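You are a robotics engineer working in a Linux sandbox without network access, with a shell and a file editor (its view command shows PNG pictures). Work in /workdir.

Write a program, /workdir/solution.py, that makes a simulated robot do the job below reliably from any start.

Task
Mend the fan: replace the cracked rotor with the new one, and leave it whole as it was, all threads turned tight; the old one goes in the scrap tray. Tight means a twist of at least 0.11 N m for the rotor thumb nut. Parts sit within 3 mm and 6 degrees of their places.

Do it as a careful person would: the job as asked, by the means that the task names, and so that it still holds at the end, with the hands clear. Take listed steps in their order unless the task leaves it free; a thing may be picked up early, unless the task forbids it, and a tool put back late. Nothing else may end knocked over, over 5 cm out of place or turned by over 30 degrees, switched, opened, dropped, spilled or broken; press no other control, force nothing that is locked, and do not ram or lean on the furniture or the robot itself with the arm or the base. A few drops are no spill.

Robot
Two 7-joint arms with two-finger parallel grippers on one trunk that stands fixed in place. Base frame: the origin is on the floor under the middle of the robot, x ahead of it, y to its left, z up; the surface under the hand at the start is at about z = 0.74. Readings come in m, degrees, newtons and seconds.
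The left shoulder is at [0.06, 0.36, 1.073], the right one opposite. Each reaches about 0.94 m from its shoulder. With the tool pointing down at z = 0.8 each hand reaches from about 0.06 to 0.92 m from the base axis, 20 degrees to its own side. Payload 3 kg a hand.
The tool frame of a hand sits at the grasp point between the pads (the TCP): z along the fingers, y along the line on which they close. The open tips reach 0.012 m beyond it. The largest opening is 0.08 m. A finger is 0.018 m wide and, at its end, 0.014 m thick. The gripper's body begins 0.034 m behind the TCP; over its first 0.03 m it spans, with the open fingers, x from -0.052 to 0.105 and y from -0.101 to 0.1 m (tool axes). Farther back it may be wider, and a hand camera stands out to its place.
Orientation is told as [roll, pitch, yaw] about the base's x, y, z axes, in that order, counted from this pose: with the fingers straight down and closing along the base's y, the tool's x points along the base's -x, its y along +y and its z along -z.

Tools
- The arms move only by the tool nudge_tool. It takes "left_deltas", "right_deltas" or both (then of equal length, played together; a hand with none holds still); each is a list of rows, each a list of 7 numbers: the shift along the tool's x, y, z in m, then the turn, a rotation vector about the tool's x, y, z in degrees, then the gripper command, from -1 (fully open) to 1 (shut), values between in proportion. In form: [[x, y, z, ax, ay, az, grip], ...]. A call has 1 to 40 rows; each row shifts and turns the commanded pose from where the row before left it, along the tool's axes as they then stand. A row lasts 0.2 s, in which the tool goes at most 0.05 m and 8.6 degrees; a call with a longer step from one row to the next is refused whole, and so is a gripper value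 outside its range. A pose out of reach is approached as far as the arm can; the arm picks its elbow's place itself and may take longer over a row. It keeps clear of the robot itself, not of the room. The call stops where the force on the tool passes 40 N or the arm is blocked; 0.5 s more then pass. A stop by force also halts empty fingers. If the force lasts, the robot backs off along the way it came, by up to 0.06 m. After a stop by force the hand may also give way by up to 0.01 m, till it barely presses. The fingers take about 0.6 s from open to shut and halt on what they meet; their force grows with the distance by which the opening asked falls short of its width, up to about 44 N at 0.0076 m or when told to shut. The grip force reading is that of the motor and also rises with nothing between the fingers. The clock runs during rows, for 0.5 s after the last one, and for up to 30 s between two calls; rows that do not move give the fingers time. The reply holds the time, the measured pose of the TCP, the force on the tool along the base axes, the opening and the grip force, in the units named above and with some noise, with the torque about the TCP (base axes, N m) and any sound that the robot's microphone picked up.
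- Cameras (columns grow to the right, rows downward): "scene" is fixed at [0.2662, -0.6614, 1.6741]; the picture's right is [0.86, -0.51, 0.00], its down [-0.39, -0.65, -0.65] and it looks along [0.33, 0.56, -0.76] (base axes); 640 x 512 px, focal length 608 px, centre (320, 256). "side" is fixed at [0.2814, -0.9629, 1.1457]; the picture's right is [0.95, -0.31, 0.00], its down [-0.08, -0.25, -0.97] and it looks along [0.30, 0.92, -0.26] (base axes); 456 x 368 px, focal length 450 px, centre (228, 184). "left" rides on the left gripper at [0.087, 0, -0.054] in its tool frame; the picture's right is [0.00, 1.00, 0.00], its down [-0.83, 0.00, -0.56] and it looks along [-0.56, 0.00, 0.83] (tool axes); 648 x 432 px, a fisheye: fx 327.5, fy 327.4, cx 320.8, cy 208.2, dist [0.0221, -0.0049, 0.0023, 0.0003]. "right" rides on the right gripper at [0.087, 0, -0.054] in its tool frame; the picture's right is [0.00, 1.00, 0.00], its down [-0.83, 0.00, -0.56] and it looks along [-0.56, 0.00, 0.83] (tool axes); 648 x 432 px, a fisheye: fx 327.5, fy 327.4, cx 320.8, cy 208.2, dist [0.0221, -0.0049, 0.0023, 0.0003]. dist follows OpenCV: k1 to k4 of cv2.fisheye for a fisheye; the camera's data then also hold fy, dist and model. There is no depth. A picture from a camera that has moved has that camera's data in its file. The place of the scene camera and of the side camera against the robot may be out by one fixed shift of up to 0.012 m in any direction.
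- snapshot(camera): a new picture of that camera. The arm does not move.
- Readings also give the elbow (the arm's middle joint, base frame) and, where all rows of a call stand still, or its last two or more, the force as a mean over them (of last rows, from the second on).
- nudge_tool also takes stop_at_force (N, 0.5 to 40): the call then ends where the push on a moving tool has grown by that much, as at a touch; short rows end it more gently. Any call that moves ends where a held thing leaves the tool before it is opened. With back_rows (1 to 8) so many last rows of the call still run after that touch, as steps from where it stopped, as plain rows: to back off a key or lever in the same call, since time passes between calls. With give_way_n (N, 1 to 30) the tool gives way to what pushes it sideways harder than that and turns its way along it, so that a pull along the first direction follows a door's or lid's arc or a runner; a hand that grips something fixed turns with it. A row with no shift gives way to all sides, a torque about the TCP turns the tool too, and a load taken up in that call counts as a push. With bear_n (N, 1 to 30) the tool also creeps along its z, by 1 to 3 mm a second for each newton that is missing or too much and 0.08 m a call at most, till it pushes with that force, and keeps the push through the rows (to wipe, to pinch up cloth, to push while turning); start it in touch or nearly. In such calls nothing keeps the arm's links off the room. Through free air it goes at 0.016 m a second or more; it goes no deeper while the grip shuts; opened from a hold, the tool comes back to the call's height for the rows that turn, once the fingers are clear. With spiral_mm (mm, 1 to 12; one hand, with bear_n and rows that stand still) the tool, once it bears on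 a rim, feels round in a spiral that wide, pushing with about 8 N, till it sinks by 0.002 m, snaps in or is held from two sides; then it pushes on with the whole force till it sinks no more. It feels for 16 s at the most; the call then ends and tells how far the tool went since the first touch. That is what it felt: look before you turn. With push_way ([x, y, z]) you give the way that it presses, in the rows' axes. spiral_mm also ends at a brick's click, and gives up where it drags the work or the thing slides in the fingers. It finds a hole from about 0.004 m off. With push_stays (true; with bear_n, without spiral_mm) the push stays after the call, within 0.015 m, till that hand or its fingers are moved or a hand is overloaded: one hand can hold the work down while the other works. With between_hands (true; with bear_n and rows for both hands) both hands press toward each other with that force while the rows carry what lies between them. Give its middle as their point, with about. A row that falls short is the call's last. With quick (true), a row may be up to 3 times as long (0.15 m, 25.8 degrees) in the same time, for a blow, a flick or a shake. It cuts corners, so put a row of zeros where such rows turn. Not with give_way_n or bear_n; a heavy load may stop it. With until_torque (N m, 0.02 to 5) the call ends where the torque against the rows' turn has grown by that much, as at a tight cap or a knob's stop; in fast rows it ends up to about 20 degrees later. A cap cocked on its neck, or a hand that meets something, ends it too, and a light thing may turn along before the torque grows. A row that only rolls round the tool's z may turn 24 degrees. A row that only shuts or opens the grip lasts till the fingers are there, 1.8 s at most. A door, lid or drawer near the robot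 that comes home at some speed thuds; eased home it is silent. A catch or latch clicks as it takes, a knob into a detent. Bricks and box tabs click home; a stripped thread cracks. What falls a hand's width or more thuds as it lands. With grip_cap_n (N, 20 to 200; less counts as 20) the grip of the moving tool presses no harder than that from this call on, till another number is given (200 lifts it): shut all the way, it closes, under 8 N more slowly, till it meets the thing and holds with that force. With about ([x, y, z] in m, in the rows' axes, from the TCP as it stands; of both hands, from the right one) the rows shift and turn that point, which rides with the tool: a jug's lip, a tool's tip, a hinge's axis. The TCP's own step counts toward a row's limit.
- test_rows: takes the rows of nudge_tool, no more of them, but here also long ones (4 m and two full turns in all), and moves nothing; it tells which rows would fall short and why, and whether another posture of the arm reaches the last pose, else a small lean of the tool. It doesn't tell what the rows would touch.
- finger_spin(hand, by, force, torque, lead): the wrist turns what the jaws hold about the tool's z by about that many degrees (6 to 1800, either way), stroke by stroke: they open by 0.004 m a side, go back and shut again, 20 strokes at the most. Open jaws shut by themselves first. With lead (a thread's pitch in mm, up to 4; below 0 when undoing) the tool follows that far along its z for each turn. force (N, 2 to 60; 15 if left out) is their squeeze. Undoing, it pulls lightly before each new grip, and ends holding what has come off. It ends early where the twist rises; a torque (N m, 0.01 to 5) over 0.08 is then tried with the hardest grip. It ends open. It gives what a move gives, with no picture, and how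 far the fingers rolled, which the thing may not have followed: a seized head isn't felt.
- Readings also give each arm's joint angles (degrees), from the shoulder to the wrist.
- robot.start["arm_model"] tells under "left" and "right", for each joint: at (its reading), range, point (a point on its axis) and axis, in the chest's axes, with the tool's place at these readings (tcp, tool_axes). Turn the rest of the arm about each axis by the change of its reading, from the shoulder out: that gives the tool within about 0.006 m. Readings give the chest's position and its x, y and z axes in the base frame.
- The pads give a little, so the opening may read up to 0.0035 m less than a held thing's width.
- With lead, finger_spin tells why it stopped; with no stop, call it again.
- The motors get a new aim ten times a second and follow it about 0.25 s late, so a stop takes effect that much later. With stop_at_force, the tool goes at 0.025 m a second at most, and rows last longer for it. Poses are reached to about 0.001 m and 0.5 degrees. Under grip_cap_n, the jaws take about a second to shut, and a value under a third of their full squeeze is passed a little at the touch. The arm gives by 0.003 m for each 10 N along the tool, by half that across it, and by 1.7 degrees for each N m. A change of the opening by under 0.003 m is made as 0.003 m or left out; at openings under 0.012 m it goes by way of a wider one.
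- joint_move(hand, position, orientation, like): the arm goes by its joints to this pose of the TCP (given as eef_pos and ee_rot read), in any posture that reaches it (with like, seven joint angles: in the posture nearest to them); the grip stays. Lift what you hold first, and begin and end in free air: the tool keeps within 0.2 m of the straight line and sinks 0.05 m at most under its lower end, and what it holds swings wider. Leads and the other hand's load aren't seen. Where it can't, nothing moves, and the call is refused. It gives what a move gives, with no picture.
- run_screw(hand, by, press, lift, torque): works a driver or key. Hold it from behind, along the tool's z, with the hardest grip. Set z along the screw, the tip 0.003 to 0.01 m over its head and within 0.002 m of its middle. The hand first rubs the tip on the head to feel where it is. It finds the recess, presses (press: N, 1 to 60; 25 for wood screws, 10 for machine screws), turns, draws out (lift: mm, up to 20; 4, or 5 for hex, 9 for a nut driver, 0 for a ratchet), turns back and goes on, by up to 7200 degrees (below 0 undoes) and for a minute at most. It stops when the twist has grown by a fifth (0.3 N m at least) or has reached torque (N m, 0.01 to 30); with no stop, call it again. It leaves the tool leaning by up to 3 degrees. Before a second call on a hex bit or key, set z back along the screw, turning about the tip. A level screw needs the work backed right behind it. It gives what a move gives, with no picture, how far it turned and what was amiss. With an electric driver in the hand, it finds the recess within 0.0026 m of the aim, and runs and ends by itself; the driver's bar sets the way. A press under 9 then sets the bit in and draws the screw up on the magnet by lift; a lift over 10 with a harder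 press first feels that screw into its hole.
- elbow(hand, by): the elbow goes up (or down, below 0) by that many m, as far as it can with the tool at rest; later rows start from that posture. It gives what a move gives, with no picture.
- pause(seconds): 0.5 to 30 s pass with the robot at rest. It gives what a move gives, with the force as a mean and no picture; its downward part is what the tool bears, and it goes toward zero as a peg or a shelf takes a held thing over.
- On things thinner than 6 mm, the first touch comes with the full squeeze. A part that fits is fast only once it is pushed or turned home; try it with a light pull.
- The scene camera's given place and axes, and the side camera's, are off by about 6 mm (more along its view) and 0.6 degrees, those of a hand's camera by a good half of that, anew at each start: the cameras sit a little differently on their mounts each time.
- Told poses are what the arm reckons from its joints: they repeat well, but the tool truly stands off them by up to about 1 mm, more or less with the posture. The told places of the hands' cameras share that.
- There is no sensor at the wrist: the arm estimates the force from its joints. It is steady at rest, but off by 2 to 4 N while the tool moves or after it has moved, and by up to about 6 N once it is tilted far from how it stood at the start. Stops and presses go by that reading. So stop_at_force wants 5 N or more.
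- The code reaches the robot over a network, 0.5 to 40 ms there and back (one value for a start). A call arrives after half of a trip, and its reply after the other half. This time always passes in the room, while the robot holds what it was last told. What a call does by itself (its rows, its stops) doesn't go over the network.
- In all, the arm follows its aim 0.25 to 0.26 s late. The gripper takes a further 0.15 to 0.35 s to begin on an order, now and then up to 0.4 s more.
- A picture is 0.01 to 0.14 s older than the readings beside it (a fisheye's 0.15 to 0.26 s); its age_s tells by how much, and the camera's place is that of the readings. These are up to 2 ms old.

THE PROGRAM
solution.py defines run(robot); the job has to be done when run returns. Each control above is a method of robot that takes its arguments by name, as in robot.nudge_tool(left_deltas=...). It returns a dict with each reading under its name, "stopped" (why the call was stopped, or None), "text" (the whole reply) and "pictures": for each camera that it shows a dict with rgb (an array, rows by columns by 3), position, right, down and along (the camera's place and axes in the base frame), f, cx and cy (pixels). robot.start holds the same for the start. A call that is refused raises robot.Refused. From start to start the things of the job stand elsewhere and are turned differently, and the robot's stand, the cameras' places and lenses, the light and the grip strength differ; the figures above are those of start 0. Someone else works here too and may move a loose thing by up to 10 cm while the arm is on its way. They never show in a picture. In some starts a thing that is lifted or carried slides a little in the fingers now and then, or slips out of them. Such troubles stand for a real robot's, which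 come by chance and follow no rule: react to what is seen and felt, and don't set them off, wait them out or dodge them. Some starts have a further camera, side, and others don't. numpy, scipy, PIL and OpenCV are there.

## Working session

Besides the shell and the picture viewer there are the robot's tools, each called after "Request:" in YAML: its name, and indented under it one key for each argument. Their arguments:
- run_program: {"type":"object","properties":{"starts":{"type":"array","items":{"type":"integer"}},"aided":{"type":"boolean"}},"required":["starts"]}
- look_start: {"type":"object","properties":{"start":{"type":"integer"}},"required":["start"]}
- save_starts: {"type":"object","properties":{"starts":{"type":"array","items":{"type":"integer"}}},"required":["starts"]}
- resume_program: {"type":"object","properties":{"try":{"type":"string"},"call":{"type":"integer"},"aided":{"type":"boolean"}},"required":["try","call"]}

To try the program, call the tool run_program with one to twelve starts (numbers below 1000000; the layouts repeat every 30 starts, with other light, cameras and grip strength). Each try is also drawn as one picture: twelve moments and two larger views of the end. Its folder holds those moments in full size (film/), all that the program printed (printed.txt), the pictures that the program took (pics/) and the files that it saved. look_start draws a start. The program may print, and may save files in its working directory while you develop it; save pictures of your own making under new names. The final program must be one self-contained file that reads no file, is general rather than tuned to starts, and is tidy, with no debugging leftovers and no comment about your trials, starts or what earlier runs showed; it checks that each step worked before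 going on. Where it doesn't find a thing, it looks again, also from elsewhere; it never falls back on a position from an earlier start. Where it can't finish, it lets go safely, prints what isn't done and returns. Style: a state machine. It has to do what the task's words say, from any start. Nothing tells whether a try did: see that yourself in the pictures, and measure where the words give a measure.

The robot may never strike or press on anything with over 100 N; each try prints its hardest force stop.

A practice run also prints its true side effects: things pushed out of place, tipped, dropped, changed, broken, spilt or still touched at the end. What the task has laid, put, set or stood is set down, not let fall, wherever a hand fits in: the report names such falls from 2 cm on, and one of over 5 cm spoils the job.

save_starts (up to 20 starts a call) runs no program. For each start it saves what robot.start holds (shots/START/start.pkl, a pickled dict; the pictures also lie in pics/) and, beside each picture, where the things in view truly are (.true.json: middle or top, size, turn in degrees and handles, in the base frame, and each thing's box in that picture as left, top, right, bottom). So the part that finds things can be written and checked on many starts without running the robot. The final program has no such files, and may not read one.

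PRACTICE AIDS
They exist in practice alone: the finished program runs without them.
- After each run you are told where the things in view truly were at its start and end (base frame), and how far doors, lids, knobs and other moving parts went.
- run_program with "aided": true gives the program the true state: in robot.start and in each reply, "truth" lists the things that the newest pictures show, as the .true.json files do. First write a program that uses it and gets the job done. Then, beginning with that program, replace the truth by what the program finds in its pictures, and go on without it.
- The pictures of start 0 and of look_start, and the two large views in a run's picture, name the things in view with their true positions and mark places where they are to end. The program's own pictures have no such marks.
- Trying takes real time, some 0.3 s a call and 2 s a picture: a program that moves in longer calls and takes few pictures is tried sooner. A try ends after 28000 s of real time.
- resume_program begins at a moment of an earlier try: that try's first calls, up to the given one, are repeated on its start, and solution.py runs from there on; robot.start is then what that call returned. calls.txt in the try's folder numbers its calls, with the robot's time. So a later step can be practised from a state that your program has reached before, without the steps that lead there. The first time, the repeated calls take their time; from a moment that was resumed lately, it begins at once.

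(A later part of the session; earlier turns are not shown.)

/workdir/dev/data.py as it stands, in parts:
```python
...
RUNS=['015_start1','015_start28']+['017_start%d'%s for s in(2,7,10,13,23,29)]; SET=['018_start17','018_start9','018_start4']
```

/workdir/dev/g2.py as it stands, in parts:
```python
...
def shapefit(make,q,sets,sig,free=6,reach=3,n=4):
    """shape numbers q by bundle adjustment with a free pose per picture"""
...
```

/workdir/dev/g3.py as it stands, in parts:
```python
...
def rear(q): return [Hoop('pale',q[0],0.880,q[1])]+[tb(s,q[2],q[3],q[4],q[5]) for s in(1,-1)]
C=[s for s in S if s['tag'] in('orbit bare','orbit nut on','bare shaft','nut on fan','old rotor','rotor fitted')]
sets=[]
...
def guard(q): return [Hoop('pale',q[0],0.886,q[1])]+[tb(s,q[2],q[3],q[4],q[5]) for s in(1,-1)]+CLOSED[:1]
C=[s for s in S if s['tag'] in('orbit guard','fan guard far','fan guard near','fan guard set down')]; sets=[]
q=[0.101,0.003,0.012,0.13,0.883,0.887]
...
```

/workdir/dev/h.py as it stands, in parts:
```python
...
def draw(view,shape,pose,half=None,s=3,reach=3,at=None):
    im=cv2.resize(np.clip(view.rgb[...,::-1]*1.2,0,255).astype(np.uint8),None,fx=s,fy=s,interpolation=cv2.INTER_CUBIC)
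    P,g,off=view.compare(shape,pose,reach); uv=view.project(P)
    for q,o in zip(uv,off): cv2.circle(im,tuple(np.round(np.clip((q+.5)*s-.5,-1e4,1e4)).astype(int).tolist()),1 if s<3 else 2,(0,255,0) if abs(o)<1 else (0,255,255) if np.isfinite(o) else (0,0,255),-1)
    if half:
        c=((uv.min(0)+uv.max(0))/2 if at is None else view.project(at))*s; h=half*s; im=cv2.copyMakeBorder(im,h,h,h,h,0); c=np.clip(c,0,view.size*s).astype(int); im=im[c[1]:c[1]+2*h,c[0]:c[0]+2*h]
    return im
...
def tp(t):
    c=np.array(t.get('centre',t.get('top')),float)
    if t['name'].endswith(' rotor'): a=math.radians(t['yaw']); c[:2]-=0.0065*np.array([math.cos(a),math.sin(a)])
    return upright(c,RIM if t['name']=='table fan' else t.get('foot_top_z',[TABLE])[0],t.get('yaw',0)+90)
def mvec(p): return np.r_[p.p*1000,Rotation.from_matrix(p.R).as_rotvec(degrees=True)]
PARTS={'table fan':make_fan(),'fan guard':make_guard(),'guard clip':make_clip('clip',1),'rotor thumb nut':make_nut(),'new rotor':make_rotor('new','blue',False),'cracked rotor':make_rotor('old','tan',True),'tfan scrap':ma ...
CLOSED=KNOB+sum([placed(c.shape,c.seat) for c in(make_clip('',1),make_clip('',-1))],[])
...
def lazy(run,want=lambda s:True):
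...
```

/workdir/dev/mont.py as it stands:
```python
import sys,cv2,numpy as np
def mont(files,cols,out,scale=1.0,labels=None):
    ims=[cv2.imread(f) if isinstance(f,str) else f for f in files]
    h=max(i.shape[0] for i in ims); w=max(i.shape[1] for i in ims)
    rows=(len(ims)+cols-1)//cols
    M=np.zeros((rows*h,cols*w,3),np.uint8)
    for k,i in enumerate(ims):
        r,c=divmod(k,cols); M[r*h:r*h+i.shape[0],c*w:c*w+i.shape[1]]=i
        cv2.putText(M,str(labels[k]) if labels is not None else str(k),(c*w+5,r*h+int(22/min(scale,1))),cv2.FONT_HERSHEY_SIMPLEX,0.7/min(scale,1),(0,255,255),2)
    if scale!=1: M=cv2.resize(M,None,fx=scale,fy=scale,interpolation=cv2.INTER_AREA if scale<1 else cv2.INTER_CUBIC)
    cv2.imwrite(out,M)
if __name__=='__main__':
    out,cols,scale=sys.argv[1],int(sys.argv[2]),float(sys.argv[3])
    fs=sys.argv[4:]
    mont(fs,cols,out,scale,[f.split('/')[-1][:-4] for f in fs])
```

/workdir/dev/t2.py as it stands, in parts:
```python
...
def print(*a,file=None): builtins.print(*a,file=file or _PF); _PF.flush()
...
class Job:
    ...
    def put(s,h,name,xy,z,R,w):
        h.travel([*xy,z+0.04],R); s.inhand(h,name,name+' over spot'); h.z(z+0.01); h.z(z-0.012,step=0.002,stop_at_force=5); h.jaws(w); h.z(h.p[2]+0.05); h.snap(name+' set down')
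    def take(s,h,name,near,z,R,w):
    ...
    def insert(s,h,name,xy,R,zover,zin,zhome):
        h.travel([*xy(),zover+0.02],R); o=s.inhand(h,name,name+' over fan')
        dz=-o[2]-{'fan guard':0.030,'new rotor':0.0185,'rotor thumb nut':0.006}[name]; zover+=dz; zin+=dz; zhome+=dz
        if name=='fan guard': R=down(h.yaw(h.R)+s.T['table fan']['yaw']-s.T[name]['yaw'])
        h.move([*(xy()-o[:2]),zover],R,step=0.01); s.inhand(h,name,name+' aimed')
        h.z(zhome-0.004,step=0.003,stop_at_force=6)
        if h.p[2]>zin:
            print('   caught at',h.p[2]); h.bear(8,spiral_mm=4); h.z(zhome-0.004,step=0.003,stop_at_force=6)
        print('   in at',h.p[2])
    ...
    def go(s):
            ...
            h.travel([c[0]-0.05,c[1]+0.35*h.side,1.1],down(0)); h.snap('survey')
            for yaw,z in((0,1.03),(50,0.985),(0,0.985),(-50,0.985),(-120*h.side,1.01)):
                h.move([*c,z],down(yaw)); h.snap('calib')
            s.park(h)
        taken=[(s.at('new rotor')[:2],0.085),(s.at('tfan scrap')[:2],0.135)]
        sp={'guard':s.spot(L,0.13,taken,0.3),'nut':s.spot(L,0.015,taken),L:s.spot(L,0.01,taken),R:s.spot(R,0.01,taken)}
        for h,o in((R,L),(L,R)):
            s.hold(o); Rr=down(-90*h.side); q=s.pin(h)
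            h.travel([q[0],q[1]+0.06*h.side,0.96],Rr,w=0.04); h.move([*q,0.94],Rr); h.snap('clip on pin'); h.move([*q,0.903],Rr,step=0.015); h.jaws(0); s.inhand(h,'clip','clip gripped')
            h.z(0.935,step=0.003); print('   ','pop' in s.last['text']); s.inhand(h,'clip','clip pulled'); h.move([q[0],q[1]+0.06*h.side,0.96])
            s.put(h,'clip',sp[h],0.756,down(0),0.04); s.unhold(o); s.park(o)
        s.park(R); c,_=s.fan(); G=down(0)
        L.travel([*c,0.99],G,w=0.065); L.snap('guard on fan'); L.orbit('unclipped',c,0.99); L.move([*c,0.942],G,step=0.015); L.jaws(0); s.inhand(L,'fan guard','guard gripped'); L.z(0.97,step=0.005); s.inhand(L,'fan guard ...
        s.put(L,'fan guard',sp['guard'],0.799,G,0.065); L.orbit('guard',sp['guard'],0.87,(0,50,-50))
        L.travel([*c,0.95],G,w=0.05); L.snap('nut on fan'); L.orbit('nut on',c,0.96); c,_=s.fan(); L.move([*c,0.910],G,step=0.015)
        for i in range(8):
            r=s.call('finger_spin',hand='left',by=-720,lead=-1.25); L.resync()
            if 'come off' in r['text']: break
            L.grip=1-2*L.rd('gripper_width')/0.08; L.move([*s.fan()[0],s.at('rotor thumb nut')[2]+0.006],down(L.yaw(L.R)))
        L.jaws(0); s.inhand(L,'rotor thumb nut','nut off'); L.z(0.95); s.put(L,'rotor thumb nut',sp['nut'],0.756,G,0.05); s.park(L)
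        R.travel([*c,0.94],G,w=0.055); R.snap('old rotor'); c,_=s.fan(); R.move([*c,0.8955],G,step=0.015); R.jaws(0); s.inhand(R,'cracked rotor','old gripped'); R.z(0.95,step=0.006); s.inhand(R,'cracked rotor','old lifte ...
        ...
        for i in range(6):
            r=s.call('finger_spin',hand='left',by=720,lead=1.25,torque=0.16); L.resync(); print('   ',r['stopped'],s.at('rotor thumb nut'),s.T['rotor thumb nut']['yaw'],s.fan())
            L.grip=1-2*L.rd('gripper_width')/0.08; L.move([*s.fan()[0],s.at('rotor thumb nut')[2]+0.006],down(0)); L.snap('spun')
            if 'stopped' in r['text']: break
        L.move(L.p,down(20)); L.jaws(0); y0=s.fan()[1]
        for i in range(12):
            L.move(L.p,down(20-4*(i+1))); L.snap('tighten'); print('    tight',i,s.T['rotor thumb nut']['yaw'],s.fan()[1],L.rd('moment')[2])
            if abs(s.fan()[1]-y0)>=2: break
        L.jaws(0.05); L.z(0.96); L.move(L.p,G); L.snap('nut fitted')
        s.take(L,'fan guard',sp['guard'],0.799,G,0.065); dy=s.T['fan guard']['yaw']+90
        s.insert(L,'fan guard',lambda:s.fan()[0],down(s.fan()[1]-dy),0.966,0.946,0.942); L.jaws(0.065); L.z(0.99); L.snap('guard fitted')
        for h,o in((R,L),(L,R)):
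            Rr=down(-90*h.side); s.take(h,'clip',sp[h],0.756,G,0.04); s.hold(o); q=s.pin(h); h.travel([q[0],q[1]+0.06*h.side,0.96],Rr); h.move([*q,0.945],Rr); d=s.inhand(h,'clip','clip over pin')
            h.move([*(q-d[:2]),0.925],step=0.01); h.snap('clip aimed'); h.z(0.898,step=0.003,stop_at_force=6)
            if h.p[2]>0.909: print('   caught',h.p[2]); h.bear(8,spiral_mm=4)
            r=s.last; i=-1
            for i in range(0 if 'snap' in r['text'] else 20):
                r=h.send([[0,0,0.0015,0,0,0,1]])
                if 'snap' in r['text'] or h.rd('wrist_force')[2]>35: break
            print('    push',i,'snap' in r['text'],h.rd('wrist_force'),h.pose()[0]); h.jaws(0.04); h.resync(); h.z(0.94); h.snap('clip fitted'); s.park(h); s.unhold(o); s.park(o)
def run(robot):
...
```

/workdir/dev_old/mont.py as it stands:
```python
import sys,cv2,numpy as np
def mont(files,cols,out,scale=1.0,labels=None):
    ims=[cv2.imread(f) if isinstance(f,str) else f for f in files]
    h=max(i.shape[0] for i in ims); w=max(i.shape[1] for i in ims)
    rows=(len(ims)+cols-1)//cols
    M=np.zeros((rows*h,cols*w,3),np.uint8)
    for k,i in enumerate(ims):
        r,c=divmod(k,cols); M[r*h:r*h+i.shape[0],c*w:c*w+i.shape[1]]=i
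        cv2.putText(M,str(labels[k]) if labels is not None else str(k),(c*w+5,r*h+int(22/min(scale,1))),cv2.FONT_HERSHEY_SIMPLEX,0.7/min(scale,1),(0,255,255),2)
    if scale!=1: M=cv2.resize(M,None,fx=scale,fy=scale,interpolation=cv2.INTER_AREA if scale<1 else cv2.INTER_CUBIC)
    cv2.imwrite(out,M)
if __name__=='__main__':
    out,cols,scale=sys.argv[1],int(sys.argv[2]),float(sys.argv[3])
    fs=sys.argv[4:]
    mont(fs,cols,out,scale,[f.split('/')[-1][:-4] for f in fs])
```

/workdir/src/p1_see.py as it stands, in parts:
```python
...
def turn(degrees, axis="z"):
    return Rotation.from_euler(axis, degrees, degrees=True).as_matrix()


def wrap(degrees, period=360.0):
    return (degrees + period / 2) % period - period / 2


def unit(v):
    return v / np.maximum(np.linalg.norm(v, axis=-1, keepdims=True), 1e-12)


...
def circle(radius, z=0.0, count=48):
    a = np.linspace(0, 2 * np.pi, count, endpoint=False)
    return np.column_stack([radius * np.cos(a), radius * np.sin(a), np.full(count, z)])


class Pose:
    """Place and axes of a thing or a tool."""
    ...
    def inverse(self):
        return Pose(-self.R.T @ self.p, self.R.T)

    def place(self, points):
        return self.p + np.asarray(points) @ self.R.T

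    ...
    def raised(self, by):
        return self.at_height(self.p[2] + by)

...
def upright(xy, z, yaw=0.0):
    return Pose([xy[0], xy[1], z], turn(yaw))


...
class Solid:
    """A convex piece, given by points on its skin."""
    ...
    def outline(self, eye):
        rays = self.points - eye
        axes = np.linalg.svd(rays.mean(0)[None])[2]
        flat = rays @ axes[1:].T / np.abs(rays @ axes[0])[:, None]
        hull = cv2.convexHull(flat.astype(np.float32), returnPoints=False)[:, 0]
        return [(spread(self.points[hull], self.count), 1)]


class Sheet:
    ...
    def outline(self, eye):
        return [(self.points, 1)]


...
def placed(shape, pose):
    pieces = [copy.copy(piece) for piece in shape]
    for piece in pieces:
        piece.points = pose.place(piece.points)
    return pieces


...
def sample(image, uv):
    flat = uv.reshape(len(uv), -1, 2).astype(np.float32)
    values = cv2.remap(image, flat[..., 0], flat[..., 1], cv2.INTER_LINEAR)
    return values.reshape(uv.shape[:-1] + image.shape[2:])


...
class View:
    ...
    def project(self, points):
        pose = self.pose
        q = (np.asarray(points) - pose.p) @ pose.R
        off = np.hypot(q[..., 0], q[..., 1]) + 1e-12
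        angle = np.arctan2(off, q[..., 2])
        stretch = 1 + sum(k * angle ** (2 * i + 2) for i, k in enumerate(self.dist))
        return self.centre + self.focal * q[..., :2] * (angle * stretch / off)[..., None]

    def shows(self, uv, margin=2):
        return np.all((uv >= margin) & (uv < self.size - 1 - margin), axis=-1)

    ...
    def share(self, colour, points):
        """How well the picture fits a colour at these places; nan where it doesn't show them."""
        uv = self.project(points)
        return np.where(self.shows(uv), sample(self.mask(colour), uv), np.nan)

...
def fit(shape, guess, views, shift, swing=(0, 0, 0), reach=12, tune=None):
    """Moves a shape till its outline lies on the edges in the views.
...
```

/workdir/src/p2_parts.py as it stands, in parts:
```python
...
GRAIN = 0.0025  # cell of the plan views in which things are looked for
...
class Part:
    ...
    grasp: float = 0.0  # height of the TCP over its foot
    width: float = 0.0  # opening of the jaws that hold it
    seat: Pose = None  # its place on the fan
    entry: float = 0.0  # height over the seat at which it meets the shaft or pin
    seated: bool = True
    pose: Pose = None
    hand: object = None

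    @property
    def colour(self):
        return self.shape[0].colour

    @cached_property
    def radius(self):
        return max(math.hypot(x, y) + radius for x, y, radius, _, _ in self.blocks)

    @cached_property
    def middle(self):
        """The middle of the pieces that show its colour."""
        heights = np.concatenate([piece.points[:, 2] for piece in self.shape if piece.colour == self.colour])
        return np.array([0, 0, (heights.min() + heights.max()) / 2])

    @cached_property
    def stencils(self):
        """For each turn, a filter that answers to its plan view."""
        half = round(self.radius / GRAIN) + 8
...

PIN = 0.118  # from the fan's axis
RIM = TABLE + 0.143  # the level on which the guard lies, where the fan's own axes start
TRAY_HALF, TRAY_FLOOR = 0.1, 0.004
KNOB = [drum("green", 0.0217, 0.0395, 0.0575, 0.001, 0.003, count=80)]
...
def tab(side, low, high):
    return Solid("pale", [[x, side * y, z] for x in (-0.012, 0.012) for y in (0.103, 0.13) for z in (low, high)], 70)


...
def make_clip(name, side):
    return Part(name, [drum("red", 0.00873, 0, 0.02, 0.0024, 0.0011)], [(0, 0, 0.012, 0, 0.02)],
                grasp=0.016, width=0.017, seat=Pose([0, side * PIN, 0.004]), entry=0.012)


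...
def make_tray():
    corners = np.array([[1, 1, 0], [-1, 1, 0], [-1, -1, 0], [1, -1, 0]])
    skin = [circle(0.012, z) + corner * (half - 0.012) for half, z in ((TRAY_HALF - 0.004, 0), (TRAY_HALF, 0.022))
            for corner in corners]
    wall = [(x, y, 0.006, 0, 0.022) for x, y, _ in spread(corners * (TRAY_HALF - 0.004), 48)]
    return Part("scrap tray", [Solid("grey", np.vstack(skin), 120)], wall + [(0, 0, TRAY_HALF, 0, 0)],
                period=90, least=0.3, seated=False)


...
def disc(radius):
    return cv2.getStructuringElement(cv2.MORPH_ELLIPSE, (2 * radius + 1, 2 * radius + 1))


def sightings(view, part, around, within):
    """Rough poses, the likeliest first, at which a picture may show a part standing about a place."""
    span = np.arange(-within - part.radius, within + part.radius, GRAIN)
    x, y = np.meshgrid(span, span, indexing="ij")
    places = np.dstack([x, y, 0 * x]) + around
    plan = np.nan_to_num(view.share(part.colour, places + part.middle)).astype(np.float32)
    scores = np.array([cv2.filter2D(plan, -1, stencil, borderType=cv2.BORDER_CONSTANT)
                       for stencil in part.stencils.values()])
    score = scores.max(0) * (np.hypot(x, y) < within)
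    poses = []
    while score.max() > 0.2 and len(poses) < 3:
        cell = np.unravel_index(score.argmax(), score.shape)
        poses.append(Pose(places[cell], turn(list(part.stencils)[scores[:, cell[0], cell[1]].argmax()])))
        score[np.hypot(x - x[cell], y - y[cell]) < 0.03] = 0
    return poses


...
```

```bash
cd /workdir; python - <<'EOF'
s=open('src/p2_parts.py').read()
a=s.index("    @property\n    def colour"); b=s.index("PIN = 0.118")
s=s[:a]+'''    @property
    def radius(self):
        return max(math.hypot(x, y) + radius for x, y, radius, _, _ in self.blocks)

    @property
    def middle(self):
        return np.array([0, 0, max(high for *_, high in self.blocks) / 2])


'''+s[b:]
a=s.index("def sightings(")
s=s[:a]+'''def stencil(pieces, radius):
    """A filter that answers to the plan view of these pieces."""
    half = round(radius / GRAIN) + 8
    ink = np.zeros((2 * half + 1, 2 * half + 1), np.float32)
    for piece in pieces:
        for loop, sign in piece.outline([0, 0, 10]):
            cv2.fillPoly(ink, [np.round(loop[:, 1::-1] / GRAIN + half).astype(np.int32)], float(sign > 0))
    halo = cv2.dilate(ink, disc(6)) - cv2.dilate(ink, disc(2))
    return ink / ink.sum() - halo / halo.sum()


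def sightings(view, part, around, within):
    """Rough poses, the likeliest first, at which a picture may show a part standing about a pose."""
    span = np.arange(-within - part.radius, within + part.radius, GRAIN)
    x, y = np.meshgrid(span, span, indexing="ij")
    places = np.dstack([x, y, 0 * x]) + around.p
    yaws = around.yaw + (np.arange(-part.period / 2, part.period / 2, 4) if part.period else np.zeros(1))
    colours = {piece.colour for piece in part.shape}
    scores = np.zeros((len(yaws),) + x.shape, np.float32)
    for colour in colours:
        pieces = [piece for piece in part.shape if piece.colour == colour]
        level = np.mean([piece.points[:, 2].mean() for piece in pieces])
        plan = np.nan_to_num(view.share(colour, places + [0, 0, level])).astype(np.float32)
        kernel = stencil(pieces, part.radius)
        for score, yaw in zip(scores, yaws):
            turned = cv2.warpAffine(kernel, cv2.getRotationMatrix2D((len(kernel) // 2,) * 2, yaw, 1), kernel.shape)
            score += cv2.filter2D(plan, -1, turned, borderType=cv2.BORDER_CONSTANT) / len(colours)
    score = scores.max(0) * (np.hypot(x, y) < within)
    poses = []
    while score.max() > 0.2 and len(poses) < 3:
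        cell = np.unravel_index(score.argmax(), score.shape)
        poses.append(Pose(places[cell], turn(yaws[scores[:, cell[0], cell[1]].argmax()])))
        score[np.hypot(x - x[cell], y - y[cell]) < 0.03] = 0
    return poses


def best(fits):
    return max(fits, key=lambda found: found[1], default=(None, 0.0))


def fit_resting(part, guess, views, shape=None):
    """Fits a part that can only have slid or turned on what it rests on."""
    up = np.abs(guess.R[2])
    turns = part.period or 45 < guess.tilt < 135
    return fit(shape or part.shape, guess, views, 0.008 * (1 - up), 8 * up * bool(turns))


def fit_held(part, guess, view):
    """Fits a part that may have slid down or twisted between the fingers."""
    if not part.period:
        return best(fit(part.shape, guess.raised(-drop), [view], 0.004 * np.abs(guess.R[2])) for drop in (0, 0.005))
    starts = [guess * upright((0, 0), -drop, yaw) for drop in (0, 0.005) for yaw in range(-16, 17, 4)]
    return best(fit(part.shape, start, [view], (0.0005, 0.0005, 0.004), (1, 1, 5)) for start in starts)


def shows_bore(view, part, end):
    """Whether the end of a round part that lies at this pose shows a dark hole."""
    hole, rim = (sample(view.rgb, view.project(end.place(circle(radius, count=12)))).sum(1)
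                 for radius in (0.0012, part.width / 2 - 0.002))
    return np.median(hole) < 0.65 * np.median(rim)


def fit_fallen(part, guess, views):
    """Fits a round part that may stand, lie on its side or stand on its head."""
    middle, flip = guess.place(part.middle), Pose(2 * part.middle, turn(180, "y"))
    starts = [Pose([*middle[:2], guess.p[2] + part.width / 2], turn(heading) @ turn(90, "y")) * Pose(-part.middle)
              for heading in range(0, 180, 30)]
    lying = best(fit(part.shape, start, views, (0.002, 0.005, 0.005), (15, 0, 0)) for start in starts)
    standing = fit(part.shape, guess, views, (0.005, 0.005, 0.002))
    pose, support = lying if lying[1] > standing[1] + 0.05 else standing
    ends = [(view, end) for view in views for end in (pose, pose * flip)]
    view, foot = max(ends, key=lambda seen: unit(seen[1].p - seen[0].pose.p) @ seen[1].R[:, 2])
    return foot if shows_bore(view, part, foot) else foot * flip, support
'''
open('src/p2_parts.py','w').write(s)
EOF
cat > dev/f4.py <<'EOF'
from h import *
from g2 import shapefit
def tray(q):
    corners = np.array([[1, 1, 0], [-1, 1, 0], [-1, -1, 0], [1, -1, 0]])
    skin = [circle(q[2], z) + corner * (half - q[2]) for half, z in ((q[1], 0), (q[0], q[3])) for corner in corners]
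    return [Solid("grey", np.vstack(skin), 120)]
sets=[]
for r in SET:
    for s in lazy(r,lambda s:s['tag'] in('survey','calib','orbit tray','clip far','knob') and 'tfan scrap' in s['fresh']):
        T=tp(s['T']['tfan scrap']); 
        if s['view'].shows(s['view'].project(T.p),60): sets.append((s['view'],T,(0.0007,0.0007,0),(0,0,1)))
print(len(sets))
shapefit(tray,[0.099,0.096,0.012,0.022],sets,[0.003,0.003,0.005,0.003],reach=5,n=5)
EOF
cd dev; python f4.py
```

```text
31
q mm [100.62  95.67  18.55  19.86] +- [0.08 0.03 0.49 0.16] support 0.43
```

```bash
cd /workdir; python - <<'EOF'
s=open('src/p2_parts.py').read()
s=s.replace('''    skin = [circle(0.012, z) + corner * (half - 0.012) for half, z in ((TRAY_HALF - 0.004, 0), (TRAY_HALF, 0.022))
            for corner in corners]''','''    skin = [circle(0.0185, z) + corner * (half - 0.0185) for half, z in ((TRAY_HALF - 0.004, 0), (TRAY_HALF, 0.02))
            for corner in corners]''')
open('src/p2_parts.py','w').write(s)
EOF
cat > dev/f5.py <<'EOF'
from h import *
import collections,dataclasses,time
R=collections.defaultdict(list)
G=PARTS['fan guard']; F=PARTS['table fan']; clips=[make_clip('',1),make_clip('',-1)]
closed=dataclasses.replace(F,shape=G.shape+sum([placed(c.shape,c.seat) for c in clips],[]))
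def rec(k,p,T,sup,per,s):
    if p is None: R[k].append([0,0,0,0,0]); print('NONE',k,s['run'],s['i']); return
    e=(p.p-T.p)*1000; R[k].append([sup,*e,wrap(p.yaw-T.yaw,per) if per else 0])
    if np.abs(R[k][-1][1:]).max()>3: print('BIG',k,s['run'],s['i'],np.array(R[k][-1]))
def near(s,name):
    if name!='guard clip': return tp(s['T'][name])
    return min([tp(t) for t in s['clips']],key=lambda p:np.linalg.norm(p.p-s['hand'].p))
def search(s,part,name):
    T=near(s,name); v=s['view']; A=Pose(T.p+[0.03,0.02,0],T.R@turn(13)); t=time.time()
    p,sup=best([fit_resting(part,g,[v]) for g in sightings(v,part,A,0.12)]); rec(f'search {part.name} @{s["tag"]}',p,T,sup,part.period,s)
def held(s,name):
    part=PARTS[name]; T=near(s,name); p,sup=fit_held(part,T.raised(0.003)*upright((0,0),0,6),s['view']); rec(f'held @{s["tag"]}',p,T,sup,part.period,s)
def rest(s,name,shape=None,k=''):
    part=PARTS[name]; T=near(s,name); p,sup=fit_resting(part,Pose(T.p+[0.001,-0.001,0],T.R),[s['view']],shape); rec(f'rest {name}{k} @{s["tag"]}',p,T,sup,part.period,s)
for r in RUNS+SET:
  first=set()
  for s in lazy(r):
    t=s['tag']
    try:
        if t=='calib' and abs(s['hand'].yaw)<5: search(s,closed,'table fan')
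        if t in('guard on fan','guard fitted','fan guard far','fan guard near','fan guard set down'): search(s,G,'fan guard')
        if t in('nut on fan','old rotor','bare shaft','rotor fitted','nut fitted','new rotor over fan','rotor thumb nut over fan','fan guard over fan','spun'): search(s,F,'table fan')
        if t=='tray' or t=='cracked rotor set down' or t=='survey' and s['cam']=='right': search(s,PARTS['tfan scrap'],'tfan scrap')
        if t in('old rotor','cracked rotor set down'): search(s,PARTS['cracked rotor'],'cracked rotor')
        if t in('new rotor far','new rotor near','rotor fitted'): search(s,PARTS['new rotor'],'new rotor')
        if t in('clip far','clip near','clip set down','clip on pin','clip fitted'): search(s,PARTS['guard clip'],'guard clip')
        for key,name in(('clip','guard clip'),('guard','fan guard'),('nut','rotor thumb nut'),('new rotor','new rotor'),('cracked','cracked rotor'),('old','cracked rotor')):
            if key in t:
                if t.endswith(('over fan','over spot','over pin','aimed','lifted','pulled')): held(s,name)
                if t.endswith('gripped'): rest(s,name,KNOB if key=='guard' else None)
        if t=='knob': rest(s,'fan guard',KNOB)
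        if t in('clip over pin','clip aimed'): rest(s,'table fan',[tab(1 if s['cam']=='left' else -1,-0.0045,0.004)],' tab')
    except (KeyError,ValueError) as e: print('skip',r,t,e)
for k,x in sorted(R.items()):
    x=np.array(x); print(f'{k[:52]:52s} n{len(x):2d} sup {x[:,0].min():.2f}/{x[:,0].mean():.2f} med',np.median(x[:,1:],0).round(1),'sd',x[:,1:].std(0).round(1))
EOF
cd dev; time python f5.py
```

```text
BIG rest fan guard @knob 015_start1 13 [ 0.6   0.93 -3.26  0.   -0.29]
BIG search fan @new rotor over fan 015_start1 45 [ 0.16  0.25 -0.71  0.   47.98]
BIG held @new rotor over fan 015_start1 45 [ 0.54  0.45  0.23  4.96 -0.14]
BIG search guard @fan guard near 015_start1 62 [ 0.47  3.09  0.47  0.   -0.74]
BIG search guard @guard fitted 015_start1 67 [ 0.16  5.94 -3.36  0.   -4.82]
BIG rest fan guard @knob 015_start1 72 [  0.2   -2.82 -10.92   0.    -0.02]
BIG rest fan guard @knob 015_start28 19 [ 0.57 -1.89  3.73  0.   -0.09]
BIG search scrap tray @cracked rotor set down 015_start28 39 [ 0.12  2.72 47.53  0.    2.37]
BIG search new @new rotor far 015_start28 41 [ 0.28  4.82  1.26  0.   -0.32]
BIG search new @new rotor near 015_start28 42 [ 0.11 11.97 -0.16  0.    1.71]
BIG held @new rotor lifted 015_start28 44 [0.55 0.78 0.25 7.72 0.34]
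BIG held @new rotor over fan 015_start28 45 [0.47 1.09 0.38 7.62 0.32]
BIG held @new rotor aimed 015_start28 46 [0.42 1.03 0.65 7.5  0.31]
BIG search clip @clip set down 017_start2 18 [ 0.97 -3.57  0.58  0.    0.  ]
BIG search clip @clip set down 017_start2 24 [ 0.77 -3.93  0.16  0.    0.  ]
BIG search scrap tray @cracked rotor set down 017_start2 39 [ 0.4  -3.33 -0.88  0.   -0.27]
BIG search fan @new rotor over fan 017_start2 45 [  0.23  -1.09  -1.3    0.   -57.67]
BIG search guard @fan guard near 017_start2 59 [  0.62 -11.13  -7.54   0.     1.39]
BIG search clip @clip fitted 017_start2 74 [ 0.27  6.58 51.38  0.    0.  ]
BIG rest table fan tab @clip over pin 017_start2 80 [ 0.46 -0.56 -3.31  0.    0.04]
BIG rest fan guard @guard gripped 017_start7 26 [ 0.3   3.24 -1.5   0.    0.16]
BIG held @fan guard over spot 017_start7 28 [ 0.46  1.14 -0.15  3.01  0.25]
BIG search scrap tray @tray 017_start7 37 [  0.09 -17.35 -28.14   0.    -0.33]
BIG search fan @new rotor over fan 017_start7 45 [  0.13   1.01  -0.95   0.   -24.56]
BIG search clip @clip on pin 017_start10 14 [0.98 2.15 3.06 0.   0.  ]
BIG held @rotor thumb nut over spot 017_start10 32 [0.37 0.   0.   3.62 0.  ]
BIG search fan @new rotor over fan 017_start10 45 [ 0.18  1.97 -0.09  0.   42.4 ]
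BIG search guard @guard fitted 017_start10 68 [ 0.15  4.52  0.09  0.   -3.73]
BIG rest fan guard @knob 017_start10 73 [ 0.23 -0.15 -6.61  0.    0.14]
BIG rest table fan tab @clip aimed 017_start10 75 [ 0.39  4.75  0.53  0.   -2.82]
BIG rest table fan tab @clip aimed 017_start10 83 [ 0.4   3.09 -0.95  0.    0.38]
BIG search clip @clip set down 017_start13 24 [ 0.98 -3.08  0.24  0.    0.  ]
BIG search guard @fan guard far 017_start13 60 [ 0.37  3.68 -0.67  0.   -0.34]
BIG search scrap tray @survey 017_start23 0 [ 0.69 -6.11 -3.29  0.   -0.92]
BIG search fan @nut on fan 017_start23 30 [ 0.22 -2.39 -4.02  0.   -0.38]
BIG search fan @rotor thumb nut over fan 017_start23 52 [ 0.37 -0.31 -3.3   0.   -0.03]
BIG search clip @clip near 017_start23 67 [  0.98 -14.47 -61.73   0.     0.  ]
BIG rest table fan tab @clip aimed 017_start23 82 [ 0.46  3.99 -2.02  0.    1.9 ]
BIG search scrap tray @survey 017_start29 0 [ 0.59  0.92  3.89  0.   -0.01]
BIG search fan @calib 017_start29 2 [ 0.47  1.22 -3.45  0.    0.19]
BIG search fan @new rotor over fan 017_start29 45 [  0.13   1.33   0.46   0.   -20.14]
BIG held @clip over spot 018_start4 17 [0. 0. 0. 3. 0.]
held @clip aimed                                     n18 sup 0.10/0.35 med [ 0.   0.  -0.7  0. ] sd [0. 0. 1. 0.]
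held @clip lifted                                    n18 sup 0.08/0.41 med [ 0.   0.  -0.3  0. ] sd [0.  0.  0.6 0. ]
held @clip over pin                                  n18 sup 0.10/0.35 med [ 0.   0.  -0.7  0. ] sd [0.  0.  0.7 0. ]
held @clip over spot                                 n20 sup 0.00/0.31 med [0.  0.  0.3 0. ] sd [0.  0.  1.1 0. ]
held @clip pulled                                    n20 sup 0.10/0.29 med [ 0.   0.  -0.5  0. ] sd [0.  0.  0.7 0. ]
held @cracked rotor over spot                        n 9 sup 0.40/0.45 med [0.3 0.2 0.6 0.1] sd [0.6 0.6 0.6 0.4]
held @fan guard aimed                                n 9 sup 0.38/0.41 med [ 0.3 -0.2  0.8  0.2] sd [0.4 0.3 0.5 0.4]
held @fan guard lifted                               n 9 sup 0.40/0.50 med [ 0.2 -0.2  0.3  0.2] sd [0.4 0.4 0.3 0.4]
held @fan guard over fan                             n 9 sup 0.39/0.43 med [ 0.3 -0.1  1.1 -0. ] sd [0.2 0.4 0.4 0.3]
held @fan guard over spot                            n 9 sup 0.38/0.50 med [ 0.3 -0.1  1.3  0.2] sd [0.5 0.5 0.9 0.3]
held @guard lifted                                   n 9 sup 0.30/0.39 med [ 0.1 -0.2  0.4  0.2] sd [0.4 0.3 0.6 0.2]
held @new rotor aimed                                n 9 sup 0.42/0.51 med [ 0.4  0.2  0.4 -0.2] sd [0.6 0.4 2.2 0.5]
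held @new rotor lifted                               n 9 sup 0.52/0.54 med [ 0.5  0.2  0.2 -0.2] sd [0.5 0.4 2.4 0.5]
held @new rotor over fan                             n 9 sup 0.47/0.52 med [ 0.3 -0.2  0.7 -0.1] sd [0.4 0.4 2.5 0.4]
held @old lifted                                     n 9 sup 0.30/0.39 med [ 0.2 -0.2  0.2  0. ] sd [0.6 0.6 0.4 0.2]
held @rotor thumb nut aimed                          n 9 sup 0.27/0.42 med [0.  0.  0.6 0. ] sd [0.  0.  0.5 0. ]
held @rotor thumb nut lifted                         n 9 sup 0.33/0.52 med [0.  0.  0.4 0. ] sd [0.  0.  0.3 0. ]
held @rotor thumb nut over fan                       n 9 sup 0.30/0.42 med [0.  0.  0.4 0. ] sd [0.  0.  0.6 0. ]
held @rotor thumb nut over spot                      n 9 sup 0.37/0.50 med [0.  0.  0.6 0. ] sd [0. 0. 1. 0.]
rest cracked rotor @old gripped                      n 9 sup 0.25/0.36 med [ 0.1 -0.1  0.   0. ] sd [0.9 0.8 0.  0.2]
rest fan guard @fan guard gripped                    n 9 sup 0.35/0.50 med [0.8 0.  0.  0. ] sd [0.7 0.6 0.  0.3]
rest fan guard @guard gripped                        n 9 sup 0.30/0.47 med [ 0.7 -0.5  0.   0.1] sd [1.1 0.6 0.  0.1]
rest fan guard @knob                                 n38 sup 0.20/0.70 med [-0.  -0.3  0.  -0. ] sd [1.1 2.4 0.  0.2]
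rest guard clip @clip gripped                        n38 sup 0.43/0.58 med [-0.  -0.2  0.   0. ] sd [0.8 0.8 0.  0. ]
rest new rotor @new rotor gripped                    n 9 sup 0.10/0.45 med [ 0.2 -0.   0.  -0.2] sd [0.4 0.3 0.  0.5]
rest rotor thumb nut @rotor thumb nut gripped        n 9 sup 0.38/0.53 med [0.2 0.3 0.  0. ] sd [0.5 0.4 0.  0. ]
rest table fan tab @clip aimed                       n18 sup 0.33/0.48 med [ 0.5 -0.3  0.   0. ] sd [1.7 1.  0.  0.9]
rest table fan tab @clip over pin                    n18 sup 0.31/0.52 med [ 1.  -0.8  0.  -0. ] sd [0.9 1.4 0.  0.6]
search clip @clip far                                n18 sup 0.85/0.98 med [-0.  -0.4  0.   0. ] sd [1.1 0.7 0.  0. ]
search clip @clip fitted                             n18 sup 0.27/0.84 med [ 0.  -0.1  0.   0. ] sd [ 1.8 11.9  0.   0. ]
search clip @clip near                               n20 sup 0.58/0.92 med [-0.9 -0.3  0.   0. ] sd [ 3.2 13.4  0.   0. ]
search clip @clip on pin                             n20 sup 0.72/0.92 med [ 0.6 -0.7  0.   0. ] sd [0.9 1.3 0.  0. ]
search clip @clip set down                           n18 sup 0.77/0.96 med [-0.4 -0.1  0.   0. ] sd [1.5 0.9 0.  0. ]
search fan @bare shaft                               n 9 sup 0.34/0.45 med [ 0.2 -0.3  0.   0.2] sd [0.7 0.9 0.  0.3]
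search fan @calib                                    n44 sup 0.31/0.47 med [ 0.   0.   0.  -0.1] sd [0.9 1.2 0.  0.3]
search fan @fan guard over fan                       n 9 sup 0.30/0.38 med [ 0.2 -0.4  0.   0.1] sd [0.7 0.5 0.  0.4]
search fan @new rotor over fan                       n 9 sup 0.13/0.25 med [ 0.4 -0.3  0.  -0.1] sd [ 0.9  0.7  0.  30.6]
search fan @nut fitted                               n 9 sup 0.46/0.53 med [ 0.  -0.2  0.   0.1] sd [0.5 0.8 0.  0.3]
search fan @nut on fan                               n 9 sup 0.22/0.44 med [-0.3 -0.5  0.   0.2] sd [1.3 1.3 0.  0.3]
search fan @old rotor                                n 9 sup 0.33/0.44 med [-0.1  0.   0.   0.2] sd [0.8 1.2 0.  0.3]
search fan @rotor fitted                             n 9 sup 0.30/0.43 med [-0.   0.9  0.   0.1] sd [1.1 1.  0.  0.3]
search fan @rotor thumb nut over fan                 n 9 sup 0.31/0.37 med [-0.3 -0.5  0.   0.1] sd [0.8 1.3 0.  0.2]
search fan @spun                                     n 3 sup 0.45/0.46 med [ 0.5 -0.2  0.   0.4] sd [0. 0. 0. 0.]
search guard @fan guard far                          n 9 sup 0.37/0.59 med [ 1.  -0.6  0.   0.1] sd [1.3 0.8 0.  0.3]
search guard @fan guard near                         n12 sup 0.33/0.49 med [ 1.  -0.5  0.   0.1] sd [3.6 2.1 0.  0.7]
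search guard @fan guard set down                     n 9 sup 0.28/0.46 med [0.7 0.1 0.  0. ] sd [0.9 0.9 0.  0.4]
search guard @guard fitted                           n 9 sup 0.15/0.31 med [ 0.2 -0.7  0.  -0. ] sd [2.5 1.3 0.  1.9]
search guard @guard on fan                           n 9 sup 0.31/0.41 med [ 0.2 -0.5  0.   0.2] sd [0.8 0.7 0.  0.2]
search new @new rotor far                            n 9 sup 0.28/0.71 med [ 0.8 -0.2  0.  -0.3] sd [1.7 0.8 0.  0.5]
search new @new rotor near                           n 9 sup 0.11/0.51 med [ 0.7 -0.2  0.  -0.2] sd [3.7 0.4 0.  0.8]
search new @rotor fitted                             n 9 sup 0.35/0.52 med [ 0.2 -0.   0.   0. ] sd [0.8 0.5 0.  0.5]
search old @cracked rotor set down                   n 9 sup 0.25/0.52 med [ 0.1  0.1  0.  -0.1] sd [1.1 0.7 0.  0.3]
search old @old rotor                                n 9 sup 0.45/0.51 med [-0.3  0.1  0.   0.2] sd [0.7 1.1 0.  0.2]
search scrap tray @cracked rotor set down            n 9 sup 0.12/0.39 med [ 0.4  0.2  0.  -0.3] sd [ 1.9 15.   0.   0.9]
search scrap tray @survey                            n22 sup 0.55/0.65 med [-1.   0.1  0.   0. ] sd [1.9 1.6 0.  0.4]
search scrap tray @tray                              n 9 sup 0.09/0.25 med [-0.  -0.9  0.  -0.1] sd [5.7 8.8 0.  0.5]
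real	2m2.797s
user	1m58.833s
sys	0m1.716s
```

```bash
cd /workdir/dev; cat > f6.py <<'EOF'
from h import *
ims=[];L=[]
for r in RUNS+SET[:1]:
  for s in lazy(r,lambda s:s['tag'] in('clip pulled','clip aimed','new rotor over fan','new rotor gripped')):
    v=s['view']
    if 'clip' in s['tag']:
        part=PARTS['guard clip']; T=min([tp(t) for t in s['clips']],key=lambda p:np.linalg.norm(p.p-s['hand'].p))
        p,sup=fit_held(part,T,v)
        if sup<0.22: 
            ims.append(draw(v,part.shape,p,55,s=3)); L.append(f'{r[9:]} {s["cam"][0]} {sup:.2f}')
            uv=v.project(T.place([[0,0,0.02],T.R.T@s['hand'].R@[-0.0085,0,0.003],T.R.T@s['hand'].R@[-0.0085,0,0.012]])); print(r,s['i'],(sample(v.tint,uv)-v.camera.wood).astype(float).round(2).tolist())
    else:
        part=PARTS['new rotor']; T=tp(s['T']['new rotor']); p,sup=fit_held(part,T,v); print(r,s['tag'],mvec(s['hand'].inverse()*p)[:3],'tilt %.1f'%p.tilt,s['T']['new rotor']['tilt'],'%.2f'%sup)
mont(ims,5,'m.png',labels=L)
EOF
python f6.py
```

```text
015_start1 new rotor gripped [  0.18   0.22 -33.34] tilt 0.2 0 0.56
015_start1 new rotor over fan [  0.21  -0.07 -33.14] tilt 0.3 0 0.55
015_start28 16 [[0.81, 0.34, -1.32], [0.91, 0.18, -1.06], [0.9, 0.23, -1.02]]
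015_start28 new rotor gripped [  1.34  -0.08 -32.04] tilt 3.9 4 0.54
015_start28 new rotor over fan [  1.19   0.21 -32.1 ] tilt 3.6 4 0.50
015_start28 70 [[0.87, 0.29, -1.37], [0.89, 0.2, -1.0], [0.92, 0.24, -1.01]]
017_start2 16 [[0.79, 0.28, -1.62], [0.91, 0.34, -1.08], [0.87, 0.33, -1.07]]
017_start2 22 [[0.51, 0.28, -1.28], [0.8, 0.21, -1.11], [0.79, 0.25, -1.11]]
017_start2 new rotor gripped [ -0.72  -0.26 -35.41] tilt 0.2 0 0.57
017_start2 new rotor over fan [ -0.36  -0.41 -35.54] tilt 0.7 0 0.53
017_start2 73 [[0.71, 0.32, -1.31], [0.91, 0.34, -0.92], [0.89, 0.35, -0.9]]
017_start2 81 [[0.6, 0.24, -1.26], [0.8, 0.23, -1.1], [0.78, 0.2, -1.09]]
017_start7 16 [[0.88, 0.25, -1.37], [0.92, 0.21, -0.98], [0.89, 0.26, -0.91]]
017_start7 new rotor gripped [  0.65   0.33 -34.84] tilt 0.2 0 0.55
017_start7 new rotor over fan [  0.63   0.14 -35.1 ] tilt 0.7 0 0.54
017_start7 70 [[0.77, 0.26, -1.26], [0.92, 0.23, -0.92], [0.9, 0.27, -0.89]]
017_start10 new rotor gripped [  0.9    0.21 -34.87] tilt 0.2 0 0.54
017_start10 new rotor over fan [  0.92   0.59 -35.07] tilt 0.3 0 0.52
017_start10 83 [[0.4, 0.32, -1.21], [0.82, 0.09, -1.2], [0.79, 0.17, -1.14]]
017_start13 16 [[0.85, 0.27, -1.33], [0.92, 0.25, -0.98], [0.89, 0.25, -0.95]]
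017_start13 new rotor gripped [  0.68   0.37 -35.09] tilt 0.1 0 0.52
017_start13 new rotor over fan [  0.54   0.4  -34.97] tilt 0.1 0 0.51
017_start23 new rotor gripped [  0.85  -0.19 -35.27] tilt 0.1 0 0.53
017_start23 new rotor over fan [  0.59  -0.2  -35.11] tilt 0.1 0 0.48
017_start29 16 [[0.74, 0.26, -1.39], [0.9, 0.24, -1.09], [0.86, 0.26, -1.03]]
017_start29 new rotor gripped [  0.43  -0.28 -34.54] tilt 0.3 0 0.56
017_start29 new rotor over fan [  0.39  -0.06 -34.41] tilt 0.8 0 0.55
018_start17 new rotor gripped [  1.14   0.09 -34.91] tilt 0.2 0 0.53
018_start17 new rotor over fan [  0.95   0.02 -34.72] tilt 0.3 0 0.51
```

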